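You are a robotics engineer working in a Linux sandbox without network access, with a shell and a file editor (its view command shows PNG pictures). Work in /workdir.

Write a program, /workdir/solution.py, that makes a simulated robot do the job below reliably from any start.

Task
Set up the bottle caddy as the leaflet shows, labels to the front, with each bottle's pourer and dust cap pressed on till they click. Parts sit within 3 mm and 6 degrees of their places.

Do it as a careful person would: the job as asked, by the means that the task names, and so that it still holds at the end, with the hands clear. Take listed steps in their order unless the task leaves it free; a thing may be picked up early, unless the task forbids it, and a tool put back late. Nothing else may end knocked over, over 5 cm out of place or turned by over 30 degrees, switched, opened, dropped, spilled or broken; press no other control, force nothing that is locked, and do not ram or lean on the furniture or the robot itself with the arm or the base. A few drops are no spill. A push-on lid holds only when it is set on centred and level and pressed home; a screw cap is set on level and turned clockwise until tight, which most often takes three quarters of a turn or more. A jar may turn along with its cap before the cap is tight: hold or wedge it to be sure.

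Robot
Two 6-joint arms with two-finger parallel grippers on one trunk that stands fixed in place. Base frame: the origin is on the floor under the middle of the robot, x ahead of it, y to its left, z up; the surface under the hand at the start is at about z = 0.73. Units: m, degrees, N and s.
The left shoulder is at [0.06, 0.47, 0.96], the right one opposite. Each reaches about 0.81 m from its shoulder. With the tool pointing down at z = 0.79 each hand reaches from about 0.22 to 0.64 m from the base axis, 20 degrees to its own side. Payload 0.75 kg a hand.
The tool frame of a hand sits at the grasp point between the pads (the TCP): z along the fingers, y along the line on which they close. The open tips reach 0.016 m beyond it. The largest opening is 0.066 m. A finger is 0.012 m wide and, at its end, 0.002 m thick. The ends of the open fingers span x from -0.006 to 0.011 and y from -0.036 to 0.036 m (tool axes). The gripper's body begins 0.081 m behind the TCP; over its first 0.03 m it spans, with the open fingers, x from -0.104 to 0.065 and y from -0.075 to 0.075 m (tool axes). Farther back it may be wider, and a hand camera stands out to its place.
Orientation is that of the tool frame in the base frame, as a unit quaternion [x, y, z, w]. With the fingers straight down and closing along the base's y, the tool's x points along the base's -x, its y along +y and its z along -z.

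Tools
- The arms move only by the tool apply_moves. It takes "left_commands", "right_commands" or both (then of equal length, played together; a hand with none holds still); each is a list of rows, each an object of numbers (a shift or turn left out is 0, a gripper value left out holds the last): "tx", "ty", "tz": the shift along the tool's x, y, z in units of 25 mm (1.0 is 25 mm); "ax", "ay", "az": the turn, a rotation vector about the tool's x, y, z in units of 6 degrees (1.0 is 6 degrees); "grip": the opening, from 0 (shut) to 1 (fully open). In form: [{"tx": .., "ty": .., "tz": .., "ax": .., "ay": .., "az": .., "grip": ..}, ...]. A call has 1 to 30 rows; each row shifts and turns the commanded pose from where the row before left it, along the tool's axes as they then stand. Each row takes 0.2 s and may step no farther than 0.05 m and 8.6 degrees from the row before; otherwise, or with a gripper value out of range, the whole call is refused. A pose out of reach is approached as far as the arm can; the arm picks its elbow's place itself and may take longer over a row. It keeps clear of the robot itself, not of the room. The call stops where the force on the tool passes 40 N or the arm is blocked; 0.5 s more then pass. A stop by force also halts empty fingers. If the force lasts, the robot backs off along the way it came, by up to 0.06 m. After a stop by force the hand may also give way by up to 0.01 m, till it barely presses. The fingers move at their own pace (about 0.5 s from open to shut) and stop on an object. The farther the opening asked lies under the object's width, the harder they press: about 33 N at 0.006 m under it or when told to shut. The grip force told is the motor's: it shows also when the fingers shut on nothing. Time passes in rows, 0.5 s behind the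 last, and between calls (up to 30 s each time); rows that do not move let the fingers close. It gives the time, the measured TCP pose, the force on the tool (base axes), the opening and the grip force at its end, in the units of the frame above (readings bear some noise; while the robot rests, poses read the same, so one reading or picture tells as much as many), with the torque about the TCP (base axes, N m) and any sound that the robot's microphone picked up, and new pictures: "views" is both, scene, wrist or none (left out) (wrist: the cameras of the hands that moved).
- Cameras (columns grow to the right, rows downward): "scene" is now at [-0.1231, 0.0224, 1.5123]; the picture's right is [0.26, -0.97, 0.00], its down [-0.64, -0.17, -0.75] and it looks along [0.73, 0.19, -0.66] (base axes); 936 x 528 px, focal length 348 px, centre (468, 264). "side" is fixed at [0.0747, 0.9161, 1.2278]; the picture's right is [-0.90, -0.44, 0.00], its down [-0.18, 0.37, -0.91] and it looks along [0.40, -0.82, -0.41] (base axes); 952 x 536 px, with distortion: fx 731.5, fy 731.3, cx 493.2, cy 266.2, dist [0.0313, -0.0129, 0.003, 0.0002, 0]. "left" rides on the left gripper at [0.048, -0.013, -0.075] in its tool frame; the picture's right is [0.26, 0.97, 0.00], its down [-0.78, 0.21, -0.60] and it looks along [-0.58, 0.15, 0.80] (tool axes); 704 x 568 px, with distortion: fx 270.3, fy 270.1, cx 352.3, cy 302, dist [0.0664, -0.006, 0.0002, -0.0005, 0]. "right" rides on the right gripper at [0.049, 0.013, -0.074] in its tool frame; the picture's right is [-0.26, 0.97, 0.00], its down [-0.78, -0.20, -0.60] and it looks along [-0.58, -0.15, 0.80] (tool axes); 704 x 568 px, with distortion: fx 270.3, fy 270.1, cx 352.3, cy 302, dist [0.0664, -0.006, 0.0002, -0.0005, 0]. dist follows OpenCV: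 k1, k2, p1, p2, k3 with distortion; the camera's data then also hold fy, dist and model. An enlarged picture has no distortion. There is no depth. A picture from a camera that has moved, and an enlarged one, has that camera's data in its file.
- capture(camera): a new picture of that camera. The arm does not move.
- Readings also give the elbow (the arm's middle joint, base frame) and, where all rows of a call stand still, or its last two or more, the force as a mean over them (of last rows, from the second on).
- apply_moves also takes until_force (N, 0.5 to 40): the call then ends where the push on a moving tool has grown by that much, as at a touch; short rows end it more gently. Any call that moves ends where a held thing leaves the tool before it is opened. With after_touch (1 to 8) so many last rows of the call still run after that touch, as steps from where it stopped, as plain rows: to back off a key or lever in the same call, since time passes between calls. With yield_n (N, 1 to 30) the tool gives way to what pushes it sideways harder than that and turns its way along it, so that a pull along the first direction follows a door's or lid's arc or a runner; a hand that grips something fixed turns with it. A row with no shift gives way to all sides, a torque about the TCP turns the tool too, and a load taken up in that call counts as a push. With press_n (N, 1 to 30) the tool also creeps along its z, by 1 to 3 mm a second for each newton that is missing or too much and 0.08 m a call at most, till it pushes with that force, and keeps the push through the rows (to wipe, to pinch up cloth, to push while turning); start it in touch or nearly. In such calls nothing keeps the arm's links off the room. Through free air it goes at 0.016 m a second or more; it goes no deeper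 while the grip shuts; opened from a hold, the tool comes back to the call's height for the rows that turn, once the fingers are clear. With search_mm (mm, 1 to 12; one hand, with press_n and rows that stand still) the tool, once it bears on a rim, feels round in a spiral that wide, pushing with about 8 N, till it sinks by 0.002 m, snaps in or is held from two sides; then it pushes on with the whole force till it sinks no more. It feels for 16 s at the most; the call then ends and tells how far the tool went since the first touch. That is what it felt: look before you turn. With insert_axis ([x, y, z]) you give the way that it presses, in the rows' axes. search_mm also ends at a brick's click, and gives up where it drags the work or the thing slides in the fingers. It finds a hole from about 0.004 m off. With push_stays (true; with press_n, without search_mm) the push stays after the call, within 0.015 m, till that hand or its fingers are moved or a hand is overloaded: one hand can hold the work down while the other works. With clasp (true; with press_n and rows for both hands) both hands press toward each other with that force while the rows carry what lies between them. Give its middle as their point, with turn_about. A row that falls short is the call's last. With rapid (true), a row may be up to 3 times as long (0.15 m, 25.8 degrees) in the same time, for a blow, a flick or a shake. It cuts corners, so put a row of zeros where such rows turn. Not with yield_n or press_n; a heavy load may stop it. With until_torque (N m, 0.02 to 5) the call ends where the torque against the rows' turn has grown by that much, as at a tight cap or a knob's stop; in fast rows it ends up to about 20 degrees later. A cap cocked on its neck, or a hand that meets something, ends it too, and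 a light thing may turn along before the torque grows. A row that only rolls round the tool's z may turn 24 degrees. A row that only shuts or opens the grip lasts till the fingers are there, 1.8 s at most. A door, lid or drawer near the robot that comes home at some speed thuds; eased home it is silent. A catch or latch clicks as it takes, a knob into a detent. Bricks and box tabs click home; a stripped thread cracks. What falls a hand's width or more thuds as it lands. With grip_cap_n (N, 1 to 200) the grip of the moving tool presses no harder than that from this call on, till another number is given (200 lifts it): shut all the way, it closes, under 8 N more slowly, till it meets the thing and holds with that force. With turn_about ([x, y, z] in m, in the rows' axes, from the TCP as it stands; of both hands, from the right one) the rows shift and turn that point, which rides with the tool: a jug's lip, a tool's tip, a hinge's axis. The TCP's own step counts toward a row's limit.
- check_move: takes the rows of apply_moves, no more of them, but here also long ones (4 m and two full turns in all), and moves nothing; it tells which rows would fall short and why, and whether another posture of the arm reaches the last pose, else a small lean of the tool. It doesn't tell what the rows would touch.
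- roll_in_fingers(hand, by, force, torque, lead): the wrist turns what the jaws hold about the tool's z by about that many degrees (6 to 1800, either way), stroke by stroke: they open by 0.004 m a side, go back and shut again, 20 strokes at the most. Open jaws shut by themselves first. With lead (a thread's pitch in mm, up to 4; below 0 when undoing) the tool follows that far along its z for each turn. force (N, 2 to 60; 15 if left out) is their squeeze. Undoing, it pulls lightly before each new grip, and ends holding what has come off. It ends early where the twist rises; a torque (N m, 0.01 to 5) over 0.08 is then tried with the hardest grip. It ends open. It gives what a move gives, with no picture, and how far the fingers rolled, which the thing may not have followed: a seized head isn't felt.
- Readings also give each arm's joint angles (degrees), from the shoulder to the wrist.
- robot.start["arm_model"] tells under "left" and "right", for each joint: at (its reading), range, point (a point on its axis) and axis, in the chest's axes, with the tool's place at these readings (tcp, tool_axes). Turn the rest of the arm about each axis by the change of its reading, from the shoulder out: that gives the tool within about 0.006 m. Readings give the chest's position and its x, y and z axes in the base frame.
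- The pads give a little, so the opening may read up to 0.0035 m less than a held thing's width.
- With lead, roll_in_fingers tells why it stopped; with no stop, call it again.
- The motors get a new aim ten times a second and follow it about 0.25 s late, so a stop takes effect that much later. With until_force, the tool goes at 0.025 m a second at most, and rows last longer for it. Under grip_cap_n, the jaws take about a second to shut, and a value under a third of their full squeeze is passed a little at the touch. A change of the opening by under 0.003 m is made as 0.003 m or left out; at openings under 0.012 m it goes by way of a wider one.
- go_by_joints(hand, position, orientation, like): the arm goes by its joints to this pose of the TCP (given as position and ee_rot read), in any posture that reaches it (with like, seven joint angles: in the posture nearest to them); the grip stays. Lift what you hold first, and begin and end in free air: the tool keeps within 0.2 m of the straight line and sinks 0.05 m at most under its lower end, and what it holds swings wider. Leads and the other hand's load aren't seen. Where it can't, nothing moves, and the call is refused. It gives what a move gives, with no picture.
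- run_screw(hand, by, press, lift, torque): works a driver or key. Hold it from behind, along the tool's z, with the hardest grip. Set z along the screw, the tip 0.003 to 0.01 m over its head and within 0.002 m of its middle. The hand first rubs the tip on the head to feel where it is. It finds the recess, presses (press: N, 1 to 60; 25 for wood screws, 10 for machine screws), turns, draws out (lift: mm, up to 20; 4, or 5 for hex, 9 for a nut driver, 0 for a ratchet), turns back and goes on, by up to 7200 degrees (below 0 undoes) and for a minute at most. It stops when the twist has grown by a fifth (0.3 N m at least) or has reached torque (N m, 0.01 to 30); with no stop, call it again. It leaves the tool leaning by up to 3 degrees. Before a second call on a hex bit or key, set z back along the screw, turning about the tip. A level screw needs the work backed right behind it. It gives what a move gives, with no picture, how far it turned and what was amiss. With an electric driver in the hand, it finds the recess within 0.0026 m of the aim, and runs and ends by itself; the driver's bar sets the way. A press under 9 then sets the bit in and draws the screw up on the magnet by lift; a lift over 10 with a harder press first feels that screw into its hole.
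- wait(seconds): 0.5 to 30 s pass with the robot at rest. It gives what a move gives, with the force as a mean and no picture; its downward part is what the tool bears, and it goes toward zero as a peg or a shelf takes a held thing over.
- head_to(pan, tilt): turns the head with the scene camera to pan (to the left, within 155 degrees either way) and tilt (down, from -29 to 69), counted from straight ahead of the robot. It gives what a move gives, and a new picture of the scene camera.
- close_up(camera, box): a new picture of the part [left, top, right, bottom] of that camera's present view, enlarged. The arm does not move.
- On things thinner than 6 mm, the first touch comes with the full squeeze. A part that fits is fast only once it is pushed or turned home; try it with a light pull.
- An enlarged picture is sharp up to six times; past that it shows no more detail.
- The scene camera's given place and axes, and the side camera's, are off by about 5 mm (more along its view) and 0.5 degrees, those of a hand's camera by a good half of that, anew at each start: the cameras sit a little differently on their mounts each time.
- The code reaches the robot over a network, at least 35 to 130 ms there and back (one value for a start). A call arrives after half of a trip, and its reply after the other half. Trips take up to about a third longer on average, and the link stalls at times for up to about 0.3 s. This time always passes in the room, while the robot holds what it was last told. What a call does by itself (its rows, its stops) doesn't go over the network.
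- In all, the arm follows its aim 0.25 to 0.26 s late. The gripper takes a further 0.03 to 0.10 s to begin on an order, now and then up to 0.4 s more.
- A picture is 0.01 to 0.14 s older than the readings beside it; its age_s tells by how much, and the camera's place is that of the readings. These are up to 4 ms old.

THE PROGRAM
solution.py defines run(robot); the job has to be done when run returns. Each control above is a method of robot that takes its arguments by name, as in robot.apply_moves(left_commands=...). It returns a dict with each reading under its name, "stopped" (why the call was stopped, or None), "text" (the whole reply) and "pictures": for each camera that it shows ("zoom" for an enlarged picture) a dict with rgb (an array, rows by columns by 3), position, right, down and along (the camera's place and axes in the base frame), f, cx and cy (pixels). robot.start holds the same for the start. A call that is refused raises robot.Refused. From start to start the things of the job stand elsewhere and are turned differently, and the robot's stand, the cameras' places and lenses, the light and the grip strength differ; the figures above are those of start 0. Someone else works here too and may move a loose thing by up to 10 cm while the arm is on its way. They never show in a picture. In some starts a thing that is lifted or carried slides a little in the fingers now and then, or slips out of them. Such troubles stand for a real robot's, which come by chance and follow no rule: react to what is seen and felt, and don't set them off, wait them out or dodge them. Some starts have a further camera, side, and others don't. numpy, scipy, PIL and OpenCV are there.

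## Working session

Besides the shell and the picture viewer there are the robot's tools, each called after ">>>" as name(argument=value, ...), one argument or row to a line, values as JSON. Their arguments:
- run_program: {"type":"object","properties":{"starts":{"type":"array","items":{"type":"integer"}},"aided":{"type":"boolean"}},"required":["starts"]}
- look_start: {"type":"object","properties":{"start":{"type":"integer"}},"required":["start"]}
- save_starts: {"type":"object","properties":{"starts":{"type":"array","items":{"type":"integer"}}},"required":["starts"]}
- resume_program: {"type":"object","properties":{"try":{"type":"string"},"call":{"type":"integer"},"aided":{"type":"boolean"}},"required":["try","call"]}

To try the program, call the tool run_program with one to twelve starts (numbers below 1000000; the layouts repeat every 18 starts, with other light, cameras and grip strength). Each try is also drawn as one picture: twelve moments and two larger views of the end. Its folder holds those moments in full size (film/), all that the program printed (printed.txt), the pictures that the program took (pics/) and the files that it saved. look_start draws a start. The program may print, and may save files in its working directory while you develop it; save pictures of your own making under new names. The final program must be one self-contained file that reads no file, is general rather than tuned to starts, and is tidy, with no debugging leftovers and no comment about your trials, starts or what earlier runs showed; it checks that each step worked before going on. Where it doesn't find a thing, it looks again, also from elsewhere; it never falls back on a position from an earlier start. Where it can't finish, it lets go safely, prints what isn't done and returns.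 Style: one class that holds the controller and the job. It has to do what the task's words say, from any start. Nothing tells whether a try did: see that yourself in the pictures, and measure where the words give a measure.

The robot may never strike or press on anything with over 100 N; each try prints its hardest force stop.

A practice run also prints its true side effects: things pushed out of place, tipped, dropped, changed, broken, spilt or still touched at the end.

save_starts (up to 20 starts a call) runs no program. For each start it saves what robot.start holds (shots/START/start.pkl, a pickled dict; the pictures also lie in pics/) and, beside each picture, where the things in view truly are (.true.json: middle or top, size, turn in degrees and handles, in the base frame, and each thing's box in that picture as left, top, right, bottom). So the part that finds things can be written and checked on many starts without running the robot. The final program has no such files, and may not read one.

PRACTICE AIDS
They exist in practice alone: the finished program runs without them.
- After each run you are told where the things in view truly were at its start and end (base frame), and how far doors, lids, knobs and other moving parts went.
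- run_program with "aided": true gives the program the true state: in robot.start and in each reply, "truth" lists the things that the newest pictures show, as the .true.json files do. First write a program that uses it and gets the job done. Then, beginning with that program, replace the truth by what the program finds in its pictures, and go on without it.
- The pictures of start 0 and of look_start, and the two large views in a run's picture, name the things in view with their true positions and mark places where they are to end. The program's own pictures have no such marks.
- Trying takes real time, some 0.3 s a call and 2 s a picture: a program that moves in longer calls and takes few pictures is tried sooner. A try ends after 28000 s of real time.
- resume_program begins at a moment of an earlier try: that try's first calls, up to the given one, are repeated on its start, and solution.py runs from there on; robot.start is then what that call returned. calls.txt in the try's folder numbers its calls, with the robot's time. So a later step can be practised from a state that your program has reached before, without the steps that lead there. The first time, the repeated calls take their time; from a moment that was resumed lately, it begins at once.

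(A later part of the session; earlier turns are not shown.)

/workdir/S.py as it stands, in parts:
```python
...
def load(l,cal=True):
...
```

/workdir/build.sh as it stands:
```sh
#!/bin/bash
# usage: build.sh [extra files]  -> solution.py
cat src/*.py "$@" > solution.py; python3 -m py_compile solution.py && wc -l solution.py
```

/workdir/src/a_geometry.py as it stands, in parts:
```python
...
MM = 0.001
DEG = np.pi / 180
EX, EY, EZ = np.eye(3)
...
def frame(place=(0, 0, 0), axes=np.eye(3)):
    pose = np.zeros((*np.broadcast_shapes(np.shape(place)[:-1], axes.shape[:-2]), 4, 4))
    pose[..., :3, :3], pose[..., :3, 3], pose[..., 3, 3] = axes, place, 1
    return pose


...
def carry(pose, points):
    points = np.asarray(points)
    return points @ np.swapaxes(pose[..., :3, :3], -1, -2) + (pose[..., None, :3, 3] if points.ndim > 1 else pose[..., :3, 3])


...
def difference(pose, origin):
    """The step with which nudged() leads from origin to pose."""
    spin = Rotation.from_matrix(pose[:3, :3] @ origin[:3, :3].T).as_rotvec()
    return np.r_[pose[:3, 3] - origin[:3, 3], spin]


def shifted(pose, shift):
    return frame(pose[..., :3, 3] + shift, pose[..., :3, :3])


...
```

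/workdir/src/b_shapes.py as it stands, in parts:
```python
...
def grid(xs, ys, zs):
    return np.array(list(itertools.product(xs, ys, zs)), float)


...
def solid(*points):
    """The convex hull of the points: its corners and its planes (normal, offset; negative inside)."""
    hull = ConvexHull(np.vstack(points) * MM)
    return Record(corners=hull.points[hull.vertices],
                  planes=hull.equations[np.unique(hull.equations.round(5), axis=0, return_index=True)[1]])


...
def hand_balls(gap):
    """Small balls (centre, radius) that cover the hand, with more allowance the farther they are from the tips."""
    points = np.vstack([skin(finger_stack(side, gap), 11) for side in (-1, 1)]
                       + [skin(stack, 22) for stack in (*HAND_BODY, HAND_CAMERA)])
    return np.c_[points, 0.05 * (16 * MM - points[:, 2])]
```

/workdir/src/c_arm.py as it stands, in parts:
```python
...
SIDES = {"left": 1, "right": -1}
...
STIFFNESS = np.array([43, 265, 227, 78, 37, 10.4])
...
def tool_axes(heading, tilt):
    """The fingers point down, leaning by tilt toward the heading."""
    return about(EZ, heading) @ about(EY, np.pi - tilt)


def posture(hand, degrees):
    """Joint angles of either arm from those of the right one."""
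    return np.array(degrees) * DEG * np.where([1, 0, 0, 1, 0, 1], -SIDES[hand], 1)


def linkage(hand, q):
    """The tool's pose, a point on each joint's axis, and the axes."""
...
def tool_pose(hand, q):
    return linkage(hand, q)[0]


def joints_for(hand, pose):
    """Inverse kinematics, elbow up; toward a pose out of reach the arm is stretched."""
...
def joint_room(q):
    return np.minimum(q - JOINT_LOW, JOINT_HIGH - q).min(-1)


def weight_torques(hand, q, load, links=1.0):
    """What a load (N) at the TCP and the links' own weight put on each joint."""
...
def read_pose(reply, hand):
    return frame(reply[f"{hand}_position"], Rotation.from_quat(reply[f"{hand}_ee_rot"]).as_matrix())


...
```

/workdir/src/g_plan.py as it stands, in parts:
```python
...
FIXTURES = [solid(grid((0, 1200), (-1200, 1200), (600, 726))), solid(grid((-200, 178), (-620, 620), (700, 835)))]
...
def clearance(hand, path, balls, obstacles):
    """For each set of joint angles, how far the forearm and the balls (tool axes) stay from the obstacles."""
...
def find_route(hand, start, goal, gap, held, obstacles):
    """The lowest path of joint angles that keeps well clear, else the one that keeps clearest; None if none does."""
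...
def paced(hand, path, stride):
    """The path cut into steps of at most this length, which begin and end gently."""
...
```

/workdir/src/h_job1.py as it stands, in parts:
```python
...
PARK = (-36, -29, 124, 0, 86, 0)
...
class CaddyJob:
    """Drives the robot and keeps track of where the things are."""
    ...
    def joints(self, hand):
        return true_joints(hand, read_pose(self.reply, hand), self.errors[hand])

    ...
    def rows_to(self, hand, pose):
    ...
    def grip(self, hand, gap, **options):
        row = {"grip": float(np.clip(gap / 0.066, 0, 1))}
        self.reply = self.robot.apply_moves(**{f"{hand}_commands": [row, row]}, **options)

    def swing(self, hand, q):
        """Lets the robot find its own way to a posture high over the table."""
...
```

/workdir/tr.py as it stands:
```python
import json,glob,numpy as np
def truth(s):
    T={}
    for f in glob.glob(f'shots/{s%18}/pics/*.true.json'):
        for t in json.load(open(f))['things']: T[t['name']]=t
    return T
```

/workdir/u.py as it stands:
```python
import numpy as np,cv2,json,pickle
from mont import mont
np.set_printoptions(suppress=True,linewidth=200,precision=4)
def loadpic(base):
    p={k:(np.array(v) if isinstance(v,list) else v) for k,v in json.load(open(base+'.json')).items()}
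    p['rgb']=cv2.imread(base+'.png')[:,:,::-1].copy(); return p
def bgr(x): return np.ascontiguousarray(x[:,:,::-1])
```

View /workdir/v/b.png

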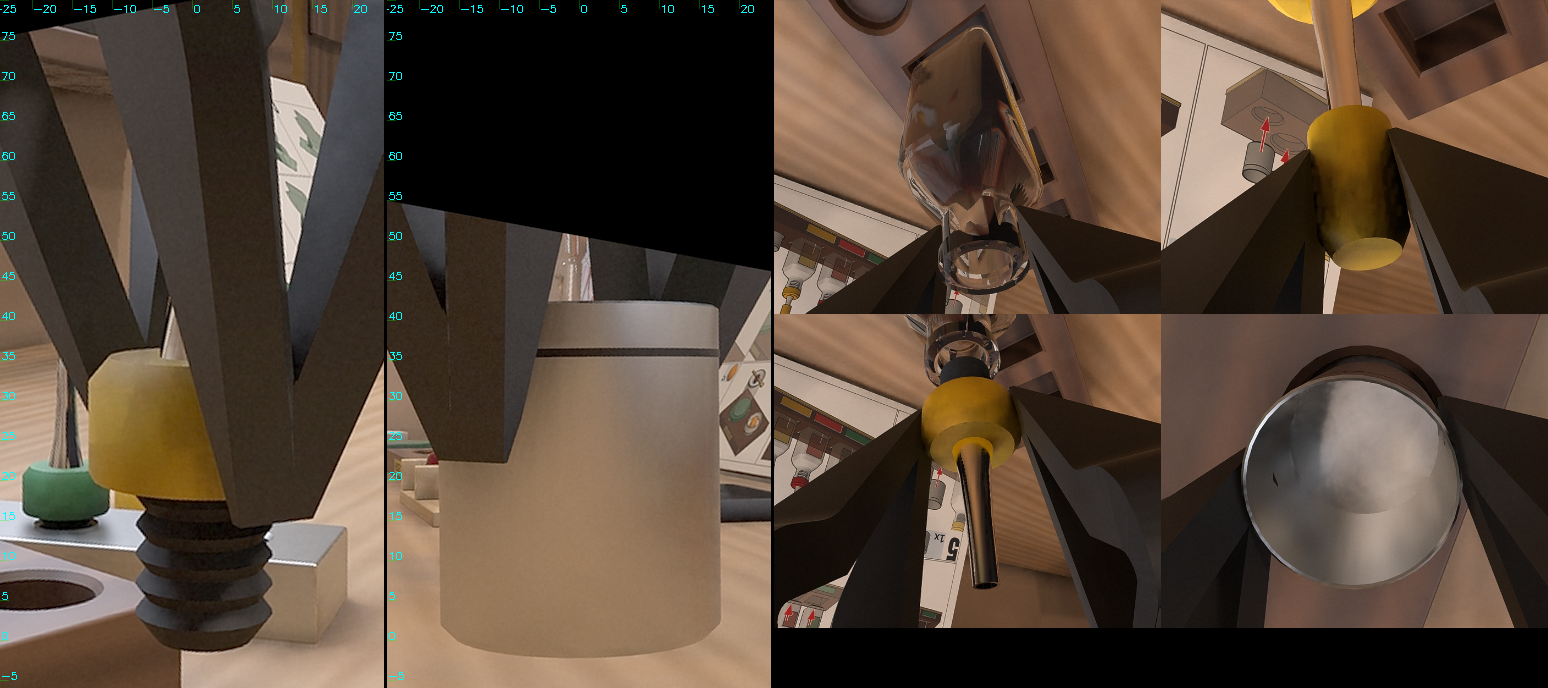

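```bash
cd /workdir && cat > exp/e7.py <<'EOF'
def run(robot):
    j=CaddyJob(robot); L=[]; rng=np.random.default_rng(1)
    for h in SIDES: j.swing(h,posture(h,PARK))
    h='right'; arm=j.arms[h]
    def raw(path,tag,rest=1):
        rows=[r for q in path for r in j.rows_to(h,tool_pose(h,q))]+[{}]*rest
        for k in range(0,len(rows),30): j.reply=robot.apply_moves(right_commands=rows[k:k+30])
        if j.reply['stopped']: print(tag,j.reply['stopped']); arm.command=read_pose(j.reply,h)
        L.append((tag,path[-1].copy(),j.joints(h),np.r_[j.reply.get('right_mean force',j.reply['right_force']),j.reply['right_moment']])); arm.target=path[-1].copy()
    def to(q,tag,stride=.03): raw(paced(h,np.linspace(arm.target,q,20),stride),tag)
    try:
        n=0
        while n<36:
            p=frame([rng.uniform(.28,.8),-.47,rng.uniform(.79,.97)],tool_axes(rng.uniform(-1.6,1.6),rng.uniform(-1,1))); q=joints_for(h,p)
            if joint_room(q)<4*DEG or np.linalg.norm(tool_pose(h,q)[:3,3]-p[:3,3])>.001: continue
            q=q+np.r_[2*DEG,0,0,0,0,0]
            r=find_route(h,arm.target,q,.066,None,FIXTURES+[solid(grid((550,900),(-1200,-580),(730,1000))),solid(grid((200,900),(-320,600),(730,830)))])
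            if r is None or clearance(h,[q],hand_balls(.066),FIXTURES+[solid(grid((550,900),(-1200,-560),(730,1000)))])[0]<.024: continue
            raw(paced(h,r,.035),('arrive',n)); d=rng.choice([-1,1],6)*np.array([1,1.5,2,2,2,2])*DEG
            for s in(1,-1):
                to(q-s*d,('out',n)); to(q,('in',n,s*np.sign(d)),.006)
            n+=1
        q0=joints_for(h,frame([.5,-.45,.95],tool_axes(0,.3)))
        for st,rest in((.05,0),(.15,0),(.15,2),(.5,0)):
            d=np.array([1,1,-1,1,1,1])*DEG; to(q0-3*d,('go',)); to(q0,('go',))
            for i in range(1,25): raw([q0+i*st*d],('ramp',st,rest),rest)
        j.grip(h,0)
        for n,(x,hd,tl) in enumerate([(.4,0,0),(.6,0,0),(.5,0,25),(.7,0,30),(.45,0,-25),(.5,90,25)]):
            p=frame([x,-.43,.746],tool_axes(hd*DEG,tl*DEG)); to(joints_for(h,shifted(p,.08*EZ)),('go',))
            raw(joints_for(h,np.array([shifted(p,z*EZ) for z in np.linspace(.07,-.015,16)])),('touch',n)); q=j.joints(h)
            pose,pts,ax=linkage(h,q); Jv=np.cross(ax,carry(pose,.016*EZ)-pts)
            for F in [(0,0,5),(0,0,10),(0,0,15),(0,0,20),(0,0,25),(4,0,25),(0,0,25),(-4,0,25),(0,0,25),(0,3,25),(0,-3,25),(0,0,25),(0,0,20),(0,0,15),(0,0,10),(0,0,5)]:
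                raw(np.linspace(arm.target,q+Jv@(np.array(F)*[1,1,-1])/STIFFNESS,4)[1:],('press',n,F),2)
            to(joints_for(h,shifted(p,.08*EZ)),('go',),.015)
    finally: pickle.dump(L,open('id.pkl','wb'))
EOF
./build.sh exp/dev.py exp/e7.py
```

```text
1038 solution.py
```

>>> run_program(
  starts=[3,10],
  aided=true,
)

```text
start 3: the program ran to its end; ended at 732 s after 402 calls; force stops 5, the hardest at 53 N; side effects: none; picture: runs/011_start3/film.png
truly, at the start (base frame, m): bottle caddy middle [0.513, 0.041, 0.748], turned -94.0 degrees; square vermouth bottle middle [0.51, 0.39, 0.794], turned -129.0 degrees; square red bitter bottle middle [0.49, 0.291, 0.794], turned -96.0 degrees; square pimento dram bottle middle [0.58, 0.307, 0.794], turned -112.0 degrees; large thimble measure middle [0.339, 0.146, 0.75], turned 175.0 degrees; small thimble measure middle [0.391, -0.05, 0.745], turned -131.0 degrees; green pourer middle [0.483, -0.166, 0.774], turned -88.0 degrees; green dust cap middle [0.63, -0.219, 0.737], turned -169.0 degrees; red pourer middle [0.543, -0.164, 0.774], turned -88.0 degrees; red dust cap middle [0.354, -0.214, 0.742], turned -107.0 degrees; yellow pourer middle [0.423, -0.169, 0.774], turned -88.0 degrees; yellow dust cap middle [0.469, -0.251, 0.737], turned 106.0 degrees; pourer holder middle [0.483, -0.166, 0.742], turned -88.0 degrees
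truly, at the end (base frame, m): bottle caddy middle [0.513, 0.041, 0.748], turned -94.0 degrees; square vermouth bottle middle [0.51, 0.39, 0.794], turned -129.0 degrees; square red bitter bottle middle [0.49, 0.291, 0.794], turned -96.0 degrees; square pimento dram bottle middle [0.58, 0.307, 0.794], turned -112.0 degrees; large thimble measure middle [0.339, 0.146, 0.75], turned 175.0 degrees; small thimble measure middle [0.391, -0.05, 0.745], turned -131.0 degrees; green pourer middle [0.483, -0.166, 0.774], turned -88.0 degrees; green dust cap middle [0.63, -0.219, 0.737], turned -169.0 degrees; red pourer middle [0.543, -0.164, 0.774], turned -88.0 degrees; red dust cap middle [0.354, -0.214, 0.742], turned -107.0 degrees; yellow pourer middle [0.423, -0.169, 0.774], turned -88.0 degrees; yellow dust cap middle [0.469, -0.251, 0.737], turned 106.0 degrees; pourer holder middle [0.483, -0.166, 0.742], turned -88.0 degrees; cherry pick middle [0.395, 0.589, 0.753], turned -90.0 degrees; kumquat middle [0.395, 0.52, 0.751], turned -90.0 degrees; garnish rest middle [0.395, 0.565, 0.743], turned -90.0 degrees
truly, parts that move: green mailer left inner wall turns from 90 (shut) to 0 (open) degrees: 0 at the start, 0 to 0 on the way, 0 at the end; green mailer left wall top turns from 90 (shut) to 0 (open) degrees: 0 at the start, 0 to 0 on the way, 0 at the end; green mailer left lid wing turns from 90 (shut) to 0 (open) degrees: 0 at the start, 0 to 0 on the way, 0 at the end; green mailer left back ear turns from 90 (shut) to 0 (open) degrees: 0 at the start, 0 to 0 on the way, 0 at the end; green mailer left outer wall turns from 90 (shut) to 0 (open) degrees: -0 at the start, -0 to -0 on the way, -0 at the end
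('touch', 0) stopped in row 17 (right hand): the force on the tool passed its limit at 53 N (the readings are from after the stop); the commanded pose is now the measured one
('touch', 2) stopped in row 17 (right hand): the force on the tool passed its limit at 44 N (the readings are from after the stop); the commanded pose is now the measured one
('press', 3, (0, -3, 25)) stopped in row 5 (right hand): the force on the tool passed its limit at 40 N (the readings are from after the stop); the commanded pose is now the measured one
('press', 4, (4, 0, 25)) stopped in row 5 (right hand): the force on the tool passed its limit at 44 N (the readings are from after the stop); the commanded pose is now the measured one
('press', 4, (0, 0, 25)) stopped in row 4 (right hand): the force on the tool passed its limit at 40 N (the readings are from after the stop); the commanded pose is now the measured one

start 10: the program ran to its end; ended at 736 s after 402 calls; force stops 6, the hardest at 48 N; side effects: none; picture: runs/011_start10/film.png
truly, at the start (base frame, m): bottle caddy middle [0.487, 0.022, 0.748], turned -92.0 degrees; square vermouth bottle middle [0.596, 0.395, 0.794], turned 53.0 degrees; square red bitter bottle middle [0.498, 0.245, 0.794], turned -105.0 degrees; square pimento dram bottle middle [0.574, 0.261, 0.794], turned -57.0 degrees; large thimble measure middle [0.343, 0.377, 0.75], turned 15.0 degrees; small thimble measure middle [0.506, 0.382, 0.745], turned 4.0 degrees; green pourer middle [0.493, -0.205, 0.774], turned -89.0 degrees; green dust cap middle [0.61, -0.166, 0.742], turned -123.0 degrees; red pourer middle [0.553, -0.205, 0.774], turned -89.0 degrees; red dust cap middle [0.378, -0.146, 0.737], turned 12.0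 degrees; yellow pourer middle [0.433, -0.206, 0.774], turned -89.0 degrees; yellow dust cap middle [0.557, -0.267, 0.742], turned -84.0 degrees; pourer holder middle [0.493, -0.205, 0.742], turned -89.0 degrees
truly, at the end (base frame, m): bottle caddy middle [0.487, 0.022, 0.748], turned -92.0 degrees; square vermouth bottle middle [0.596, 0.395, 0.794], turned 53.0 degrees; square red bitter bottle middle [0.498, 0.245, 0.794], turned -105.0 degrees; square pimento dram bottle middle [0.574, 0.261, 0.794], turned -57.0 degrees; large thimble measure middle [0.343, 0.377, 0.75], turned 15.0 degrees; small thimble measure middle [0.506, 0.382, 0.745], turned 4.0 degrees; green pourer middle [0.493, -0.205, 0.774], turned -89.0 degrees; green dust cap middle [0.61, -0.166, 0.742], turned -123.0 degrees; red pourer middle [0.553, -0.205, 0.774], turned -89.0 degrees; red dust cap middle [0.378, -0.146, 0.737], turned 12.0 degrees; yellow pourer middle [0.433, -0.206, 0.774], turned -89.0 degrees; yellow dust cap middle [0.557, -0.267, 0.742], turned -84.0 degrees; pourer holder middle [0.493, -0.205, 0.742], turned -89.0 degrees; cherry pick middle [0.395, 0.589, 0.753], turned -90.0 degrees; kumquat middle [0.395, 0.52, 0.751], turned -90.0 degrees; garnish rest middle [0.395, 0.565, 0.743], turned -90.0 degrees
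truly, parts that move: green mailer left inner wall turns from 90 (shut) to 0 (open) degrees: 0 at the start, 0 to 0 on the way, 0 at the end; green mailer left wall top turns from 90 (shut) to 0 (open) degrees: 0 at the start, 0 to 0 on the way, 0 at the end; green mailer left outer wall turns from 90 (shut) to 0 (open) degrees: -0 at the start, -0 to -0 on the way, -0 at the end; green mailer left lid wing turns from 90 (shut) to 0 (open) degrees: 0 at the start, 0 to 0 on the way, 0 at the end; green mailer left back ear turns from 90 (shut) to 0 (open) degrees: 0 at the start, 0 to 0 on the way, 0 at the end
('touch', 0) stopped in row 17 (right hand): the force on the tool passed its limit at 46 N (the readings are from after the stop); the commanded pose is now the measured one
('touch', 2) stopped in row 17 (right hand): the force on the tool passed its limit at 42 N (the readings are from after the stop); the commanded pose is now the measured one
('press', 3, (-4, 0, 25)) stopped in row 4 (right hand): the force on the tool passed its limit at 40 N (the readings are from after the stop); the commanded pose is now the measured one
('press', 3, (0, -3, 25)) stopped in row 5 (right hand): the force on the tool passed its limit at 40 N (the readings are from after the stop); the commanded pose is now the measured one
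('press', 3, (0, 0, 25)) stopped in row 4 (right hand): the force on the tool passed its limit at 40 N (the readings are from after the stop); the commanded pose is now the measured one
('press', 4, (4, 0, 25)) stopped in row 5 (right hand): the force on the tool passed its limit at 48 N (the readings are from after the stop); the commanded pose is now the measured one
```

```bash
cd /workdir && cat > exp/i1.py <<'EOF'
from S import *
np.set_printoptions(precision=2)
for s in(3,10):
    L=pickle.load(open(f'runs/011_start{s}/id.pkl','rb')); h='right'
    I=[x for x in L if x[0][0]=='in']; Q=np.array([x[1] for x in I]); Y=np.array([x[2]-x[1] for x in I])/DEG; S_=np.array([x[0][2] for x in I]); W=weight_torques(h,Q,0)
    for j in range(6):
        sag=(Y[::2,j]+Y[1::2,j])/2; fr=-(Y[::2,j]-Y[1::2,j])/2*S_[::2,j]; w=W[::2,j]
        a=np.linalg.lstsq(np.c_[w*0+1,w],sag,rcond=1e-6)[0]; b=np.linalg.lstsq(np.c_[w*0+1,abs(w)],fr,rcond=1e-6)[0]
        print(j,'w',w.min().round(1),w.max().round(1),'sag',a,(sag-a[0]-a[1]*w).std().round(2),'fr',b,(fr-b[0]-b[1]*abs(w)).std().round(2))
    if s==3:
      for t in[(.05,0),(.15,0),(.15,2),(.5,0)]:
        R=np.array([x[2]-x[1] for x in L if x[0][0]=='ramp' and x[0][1:]==t])/DEG; print(t)
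        for r in R.T: print('   ',' '.join('%d'%round(v*20) for v in r))
EOF
./py exp/i1.py
```

```text
0 w 0.0 0.0 sag [0.14 0.  ] 0.18 fr [0.14 0.  ] 0.07
1 w 2.0 8.9 sag [-0.12  0.19] 0.15 fr [ 0.87 -0.05] 0.11
2 w 1.7 3.8 sag [0.24 0.02] 0.14 fr [ 0.38 -0.01] 0.1
3 w -0.4 0.4 sag [-0.    0.81] 0.22 fr [ 0.19 -0.  ] 0.09
4 w -0.5 0.4 sag [0.1  0.51] 0.14 fr [0.22 0.07] 0.11
5 w -0.0 0.0 sag [ 0.14 -0.  ] 0.27 fr [0.15 0.  ] 0.13
(0.05, 0)
    3 2 1 4 3 6 6 5 5 4 4 5 3 4 5 5 5 5 4 4 5 5 4 4
    -2 0 2 1 0 -1 0 -1 2 1 4 3 3 2 0 -1 3 2 1 2 1 1 3 3
    16 16 13 13 14 17 17 18 16 17 15 16 16 17 19 21 16 16 16 18 19 20 14 14
    -8 0 -1 -3 -4 -7 -5 -6 -2 -3 -4 -5 -6 -7 -6 -7 -3 -4 -5 -6 -7 -9 -5 -4
    -2 -3 0 -1 -2 -5 -4 -5 -3 -4 -2 -3 -3 -4 -6 -7 -3 -3 -4 -5 -6 -8 1 0
    9 5 5 6 5 9 10 9 9 8 5 6 2 3 2 3 3 2 2 0 0 1 9 6
(0.15, 0)
    2 3 1 5 4 5 6 3 6 4 6 3 1 3 3 4 4 5 4 4 4 6 5 6
    -1 0 2 1 2 0 -1 5 2 4 5 3 4 1 5 3 3 5 4 4 4 3 8 5
    19 21 19 21 18 22 23 15 17 17 17 19 15 18 17 20 19 16 16 18 14 15 12 14
    -2 -5 -3 -7 -7 -11 -12 -10 -11 -9 -10 -8 -5 -6 -4 -8 -10 -8 -8 -9 -7 -8 -9 -7
    -4 -7 -6 -8 -4 -7 -8 -3 -5 -6 -8 -8 -5 -8 -10 -13 -9 -7 -9 -7 -3 -3 -2 -4
    6 3 0 2 9 10 13 12 12 9 9 8 3 1 -1 0 7 5 3 7 4 5 5 2
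(0.15, 2)
    6 7 4 5 5 8 6 7 7 3 6 2 5 4 8 5 8 4 7 8 5 4 4 4
    5 2 4 4 6 4 6 5 2 5 4 5 4 6 4 2 2 3 3 6 4 6 5 5
    14 18 17 18 16 17 13 17 22 17 16 17 18 16 16 17 19 14 17 13 15 15 15 16
    -5 -9 -4 -7 -6 -9 -6 -9 -9 -3 -7 -1 -6 -5 -10 -7 -10 -8 -8 -5 -8 -9 -10 -7
    -2 -6 -6 -5 -4 -6 -1 -5 -11 -4 -6 -7 -9 -8 -8 -5 -5 -1 -5 -1 -4 -5 -7 -7
    7 6 3 0 8 13 11 6 9 6 7 1 3 8 13 10 8 7 4 13 10 13 10 7
(0.5, 0)
    5 6 6 7 3 6 2 5 4 7 5 9 4 8 3 8 4 7 5 8 4 3 5 5
    3 0 4 2 2 -2 5 3 3 2 6 1 4 -1 5 0 6 4 6 7 5 5 7 5
    16 22 17 19 21 25 17 21 18 21 17 24 16 23 18 22 17 18 15 13 13 15 13 15
    -8 -9 -12 -11 -6 -11 -1 -9 -6 -13 -6 -13 -5 -13 -7 -13 -5 -13 -5 -12 -9 -5 -12 -10
    -3 -12 -5 -7 -11 -15 -6 -13 -8 -14 -8 -17 -4 -14 -7 -15 -8 -13 -8 -8 -4 -10 -7 -8
    6 12 8 9 7 10 4 5 8 9 9 11 1 16 7 8 3 10 1 16 8 1 2 9
0 w 0.0 0.0 sag [0.11 0.  ] 0.17 fr [0.14 0.  ] 0.09
1 w 2.0 8.9 sag [-0.1   0.19] 0.18 fr [ 0.99 -0.07] 0.15
2 w 1.7 3.8 sag [0.11 0.08] 0.12 fr [0.34 0.  ] 0.12
3 w -0.4 0.4 sag [0.02 0.86] 0.2 fr [ 0.2  -0.03] 0.11
4 w -0.5 0.4 sag [0.08 0.47] 0.15 fr [0.11 0.38] 0.08
5 w -0.0 0.0 sag [ 0.12 -0.  ] 0.26 fr [0.19 0.  ] 0.17
```

```bash
cd /workdir && cat > exp/i2.py <<'EOF'
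from S import *
np.set_printoptions(precision=2)
h='right'
L=pickle.load(open(f'runs/011_start3/id.pkl','rb'))
for n in(1,2,5):
    print(n)
    for t,a,q,w in [x for x in L if x[0][:2]==('press',n)]:
        pose,pts,ax=linkage(h,q); Jv=np.cross(ax,pose[:3,3]-pts); tau=-(Jv@w[:3]+ax@w[3:]); tip=carry(pose,.016*EZ)
        if t[2]==(0,0,5) : t0=tip
        print('  %-11s'%str(t[2]).replace(' ',''),np.round((tip-t0)/MM,1),'K*d',((a-q)*STIFFNESS)[:5],'tau',tau[:5],'want',(np.cross(ax,tip-pts)@(np.array(t[2])*[1,1,-1]))[:5])
EOF
./py exp/i2.py | sed -E 's/ +/ /g'
```

```text
1
 (0,0,5) [0. 0. 0.] K*d [ 0.01 2.69 1.63 -0.02 -0.11] tau [-0.61 6.77 4.16 -0.24 0.64] want [ 0. 2.71 1.32 -0. 0. ]
 (0,0,10) [-0.1 -0. -0.1] K*d [ 0.08 5.5 2.69 -0.37 -0.07] tau [-0.55 8.91 6.23 -0.22 1.78] want [ 0. 5.42 2.65 -0.01 0.01]
 (0,0,15) [-0.1 -0.1 -0.2] K*d [ 0.12 8.57 3.3 -0.55 0.08] tau [-0.2 10.03 5.25 -0.4 0.5 ] want [ 0. 8.14 3.97 -0.03 0.02]
 (0,0,20) [-0.1 -0.1 -0.3] K*d [ 0.12 11.23 4.63 -0.55 0.1 ] tau [-0.07 11.78 6.47 -0.32 0.8 ] want [ 0. 10.85 5.3 -0.04 0.03]
 (0,0,25) [-0. -0.1 -0.4] K*d [ 0.11 14.27 5.29 -0.54 0.24] tau [-0.11 15.71 10.78 -0.3 2.6 ] want [ 0. 13.56 6.63 -0.04 0.05]
 (4,0,25) [ 0.2 -0.2 -0.7] K*d [-0.03 13.39 3.53 -0.58 -0.5 ] tau [-0.46 15.95 8.47 -0.48 0.29] want [-0.15 12.64 5.2 -0.09 -0.8 ]
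 (0,0,25) [-0. -0.1 -0.5] K*d [ 0.11 14.22 5.3 -0.54 0.25] tau [-0.26 13.44 5.75 -0.25 -0.39] want [ 0. 13.56 6.63 -0.04 0.05]
 (-4,0,25) [-1.3 -0. -0.1] K*d [ 0.26 15.35 6.72 -0.52 0.86] tau [ 0.22 14.05 8.84 -0.22 2.1 ] want [ 0.15 14.45 8.03 -0. 0.88]
 (0,0,25) [-1.7 -0.1 -0.4] K*d [ 0.08 14.16 5.5 -0.41 -0.08] tau [-0.14 13.67 7.88 -0.26 0.89] want [ 0. 13.52 6.58 -0.04 0. ]
 (0,3,25) [-1.5 0.5 -0.6] K*d [ 1.45 14.83 3.99 1.26 0.2 ] tau [ 4.79 18.29 13.39 1.27 3.6 ] want [ 1.62 13.48 6.52 0.58 -0.02]
 (0,-3,25) [-2. -0.7 -0.4] K*d [-1.33 15.13 3.93 -1.85 0.2 ] tau [-5.12 13.06 7.25 -1.82 0.84] want [-1.62 13.55 6.65 -0.65 0.05]
 (0,0,25) [-1.7 -0.5 -0.6] K*d [ 0.21 15.01 3.82 -0.92 0.24] tau [ 0.35 17.84 12.52 -0.39 3.05] want [ 0. 13.52 6.59 -0.06 0.03]
 (0,0,20) [-1.9 -0.4 -0.3] K*d [ 0.17 12.23 2.88 -0.75 0.1 ] tau [ 0.18 10.16 3.77 -0.16 -0.95] want [ 0. 10.81 5.27 -0.04 0.01]
 (0,0,15) [-1.9 0.1 0. ] K*d [ 0.13 9.17 2.42 -0.76 -0.07] tau [-0.07 7.34 0.84 -0.32 -2.07] want [ 0. 8.11 3.95 -0.03 0. ]
 (0,0,10) [-1.9 0.1 0.2] K*d [ 0.07 5.75 2.51 -0.42 -0.37] tau [-0.21 4.4 -1.02 -0.26 -2.46] want [ 0. 5.41 2.63 -0.02 -0.01]
 (0,0,5) [0. 0. 0.] K*d [ 0.06 2.93 1.37 -0.42 -0.39] tau [-0.75 5.32 2.23 -0.22 -0.4 ] want [ 0. 2.7 1.32 -0.01 -0. ]
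2
 (0,0,5) [0. 0. 0.] K*d [ 0.14 2.22 1.09 -2.51 0.59] tau [0.13 1.84 1.55 0.12 0.79] want [0. 2.27 1.25 0.03 0.38]
 (0,0,10) [-0.2 -0.2 -0. ] K*d [-0.02 4.48 2.61 1.47 0.66] tau [-1.53 3.13 3.8 -0.07 1.74] want [0. 4.53 2.49 0.06 0.71]
 (0,0,15) [-1.7 -0.7 -0.4] K*d [-0.06 7.05 3.54 0.91 0.77] tau [-0.95 4.44 4.5 0.17 2.06] want [0. 6.78 3.72 0.1 1.06]
 (0,0,20) [-3.2 -0.9 -0.7] K*d [-0.11 9.61 4.56 -0.06 0.87] tau [-1.29 6.39 6.36 0.21 2.81] want [0. 9.01 4.93 0.14 1.4 ]
 (0,0,25) [-3.8 -1.4 -0.7] K*d [-0. 12.21 5.15 -1.25 1.37] tau [-2.19 8.46 7.84 0.19 3.37] want [ 0. 11.25 6.15 0.17 1.78]
 (4,0,25) [-3.7 -1.8 -0.7] K*d [-0.07 11.32 3.38 -2.62 0.82] tau [-1.76 7.25 4.54 0.12 1.62] want [-0.15 10.36 4.36 0.11 1.2 ]
 (0,0,25) [-3.9 -1.3 -0.8] K*d [-0.2 12.07 5.25 3.47 1.15] tau [-2.23 8.36 8.01 -0.02 3.46] want [ 0. 11.24 6.15 0.19 1.66]
 (-4,0,25) [-5.7 -1.9 -1. ] K*d [-0.08 13.5 6.84 1.6 1.37] tau [-1.68 9.34 8.9 0.3 3.75] want [ 0.15 12.08 7.91 0.27 2.25]
 (0,0,25) [-5.8 -2.1 -1. ] K*d [-0.17 12.61 5.3 -0.25 0.73] tau [-1.92 8.56 6.32 0.17 2.4 ] want [ 0. 11.19 6.11 0.2 1.69]
 (0,3,25) [-5.4 -1.9 -0.8] K*d [ 1.2 12.56 4.76 1.07 0.52] tau [1.84 8.28 6.13 0.25 1.17] want [ 1.34 11.12 5.96 0.25 1.26]
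 (0,-3,25) [-6.3 -3.4 -0.9] K*d [-1.35 13.16 4.44 -0.05 1.35] tau [-5.61 9.87 7.94 -0.3 4.23] want [-1.34 11.25 6.26 0.13 2.11]
 (0,0,25) [-6.3 -3.6 -0.8] K*d [ 0.06 13.11 4.62 -2.22 0.88] tau [-1.37 8.62 6.11 0.21 2.18] want [ 0. 11.18 6.11 0.18 1.74]
 (0,0,20) [-6. -3.5 -0.7] K*d [-0.01 10.82 3.31 0.13 0.51] tau [-1.38 7.16 4.2 0.12 1.26] want [0. 8.95 4.89 0.16 1.35]
 (0,0,15) [-5.6 -4. -0.7] K*d [ 0.18 8.47 2.25 -3.56 0.29] tau [-1.11 6.44 2.25 0.07 0.48] want [0. 6.72 3.67 0.1 1.07]
 (0,0,10) [-5.5 -3.1 -0.6] K*d [-0.05 6.12 0.62 2.26 -0.05] tau [-1.23 5.28 0.68 -0.13 -0.1 ] want [0. 4.48 2.45 0.08 0.67]
 (0,0,5) [0. 0. 0.] K*d [ 0.13 3.84 -0.39 -1. -0.21] tau [-0.45 3.03 -0.98 -0.09 -0.76] want [0. 2.24 1.23 0.03 0.35]
5
 (0,0,5) [0. 0. 0.] K*d [ 0.01 2.06 1.14 -0.37 -0.29] tau [ 1.15 4.77 3.27 -0.39 0.57] want [ 0. 2.17 0.96 -0.3 -0.22]
 (0,0,10) [-0.1 -0.1 0. ] K*d [ 0.08 4.41 1.48 -1.1 -0.43] tau [ 1.09 6.03 5. -0.95 0.7 ] want [ 0. 4.33 1.92 -0.61 -0.45]
 (0,0,15) [-0.1 -0. -0.1] K*d [ 0. 7.32 1.31 -1.36 -0.36] tau [ 0.44 6.42 2.94 -1.05 -0.84] want [ 0. 6.5 2.88 -0.91 -0.66]
 (0,0,20) [ 0.1 -0.1 -0.2] K*d [-0.07 9.72 2.14 -1.35 -0.45] tau [ 0.77 9.18 4.6 -1.44 -0.83] want [ 0. 8.67 3.86 -1.2 -0.86]
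 (0,0,25) [ 0.2 -0.1 -0.3] K*d [-0.09 12.38 2.18 -1.84 -0.44] tau [ 0.63 12.18 7.15 -1.76 -0.4 ] want [ 0. 10.84 4.83 -1.49 -1.06]
 (4,0,25) [ 0.4 -0.2 -0.4] K*d [-0.33 11.72 0.32 -1.33 -1.07] tau [-0.55 10.22 1.51 -1.14 -3.44] want [-0.19 9.93 3.17 -1.17 -1.79]
 (0,0,25) [ 0.3 -0. -0.3] K*d [-0.13 12.47 2.26 -1.69 -0.43] tau [-0.43 10.51 2.89 -1.12 -1.97] want [ 0. 10.85 4.84 -1.49 -1.05]
 (-4,0,25) [-0.1 0. -0. ] K*d [ 0.11 13.43 3.82 -2.2 0.22] tau [-0.27 9.37 4.26 -1.25 -0.58] want [ 0.19 11.76 6.5 -1.82 -0.32]
 (0,0,25) [ 0.1 -0. -0.2] K*d [-0.11 12.49 2.11 -1.8 -0.44] tau [-0.25 9.48 2.17 -1.24 -2.56] want [ 0. 10.84 4.83 -1.49 -1.06]
 (0,3,25) [ 0.3 0.1 -0.3] K*d [ 1.09 12.38 3.12 -0.68 -0.22] tau [ 3.6 10.07 2.12 -0.01 -1.5 ] want [ 1.32 10.92 4.96 -1.1 -0.75]
 (0,-3,25) [ 0. -0.2 -0.2] K*d [-1.37 12.62 1.44 -2.49 -0.66] tau [-4.09 10.51 4.06 -2.41 -2.49] want [-1.32 10.77 4.71 -1.88 -1.36]
 (0,0,25) [ 0.1 -0.1 -0.3] K*d [-0.04 12.4 1.88 -2.17 -0.43] tau [-0.07 10.41 3.11 -1.37 -2.06] want [ 0. 10.84 4.83 -1.5 -1.07]
 (0,0,20) [ 0.1 0. -0.1] K*d [-0.08 10.3 1.15 -1.64 -0.25] tau [-0.46 8.08 1.43 -0.78 -1.95] want [ 0. 8.67 3.86 -1.2 -0.85]
 (0,0,15) [-0.1 0. -0. ] K*d [-0.08 7.94 0.68 -1.14 -0.16] tau [-0.37 5.46 -0.11 -0.54 -2.01] want [ 0. 6.5 2.89 -0.9 -0.64]
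 (0,0,10) [-0.2 0. 0.2] K*d [-0.06 5.58 0.19 -0.77 -0.09] tau [-0.9 2.61 -1.88 -0.03 -1.97] want [ 0. 4.33 1.93 -0.6 -0.43]
 (0,0,5) [0. 0. 0.] K*d [-0.06 3.71 -1.26 -0.52 0.14] tau [-0.62 1.3 -0.23 -0.11 -0.7 ] want [ 0. 2.16 0.96 -0.3 -0.22]
```

```bash
cd /workdir && cat > exp/i3.py <<'EOF'
from S import *
np.set_printoptions(precision=2)
h='right'
for s in(3,10):
    L=pickle.load(open(f'runs/011_start{s}/id.pkl','rb'))
    A,Q,Wr=[np.array([x[k] for x in L]) for k in(1,2,3)]; pose,pts,ax=linkage(h,Q); Jv=np.cross(ax,pose[:,None,:3,3]-pts); tau=-((Jv*Wr[:,None,:3]).sum(2)+(ax*Wr[:,None,3:]).sum(2))
    m=np.array([x[0][0]=='press' and x[0][1] in(0,1,2,5) for x in L]); W=weight_torques(h,Q,0)
    E=np.array([difference(tool_pose(h,a),p) for a,p in zip(A,pose)])
    for j in range(5):
        best=None
        for sc in(.01,.02,.04,.08,.15,.3,.6):
            z=np.zeros(len(L))
            for i in range(1,len(L)): d=(Q[i,j]-Q[i-1,j])/DEG; z[i]=np.sign(d)+(z[i-1]-np.sign(d))*np.exp(-abs(d)/sc)
            M=np.c_[(A-Q)[:,j],z,np.ones(len(z))][m]; c=np.linalg.lstsq(M,tau[m,j],rcond=None)[0]; r=(tau[m,j]-M@c).std()
            M2=np.c_[M,(Jv[:,j]*E[:,:3]).sum(1)[m],(ax[:,j]*E[:,3:]).sum(1)[m]]; c2=np.linalg.lstsq(M2,tau[m,j],rcond=None)[0]
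            if best is None or r<best[0]: best=(r.round(2),sc,c,(tau[m,j]-M2@c2).std().round(2),c2)
        print(j,best)
EOF
./py exp/i3.py | sed -E 's/ +/ /g; s/np.float64//g; s/array//g'
```

```text
0 ((0.63), 0.6, ([136.89, -0.63, -0.78]), (0.49), ([74.17, -0.26, -0.67, 89.03, 49.37]))
1 ((1.78), 0.3, ([261.92, 2.39, -1.27]), (1.42), ([243.31, 2.72, -0.94, 324. , -68.65]))
2 ((1.58), 0.15, ([306.21, 2.31, -0.06]), (1.57), ([307.65, 2.34, -0.12, 101.77, -19.14]))
3 ((0.53), 0.6, ([22.58, 0.05, -0.15]), (0.22), ([ -2.33, -0.06, -0.15, 477.51, -4.89]))
4 ((0.95), 0.6, ([117.37, -0.88, -0.14]), (0.83), ([ 65.9 , -1.07, -0.82, 917.45, -33.84]))
0 ((0.5), 0.6, ([155.43, -0.84, -0.44]), (0.46), ([115.87, -0.72, -0.43, 49.26, 30.34]))
1 ((1.73), 0.3, ([238.22, 1.8 , -0.71]), (1.42), ([223.25, 2.41, -0.17, 311.44, -69.69]))
2 ((1.57), 0.15, ([294.14, 0.75, 0.58]), (1.5), ([ 294.99, 0.89, 0.55, -418.54, 78.33]))
3 ((0.52), 0.6, ([ 9.05, -0.31, -0.2 ]), (0.19), ([ -1.99, -0.1 , -0.02, 473.72, -3.4 ]))
4 ((0.78), 0.3, ([116.37, -0.4 , -0.35]), (0.7), ([ 82.47, -0.42, -0.65, 605.11, -22.86]))
```

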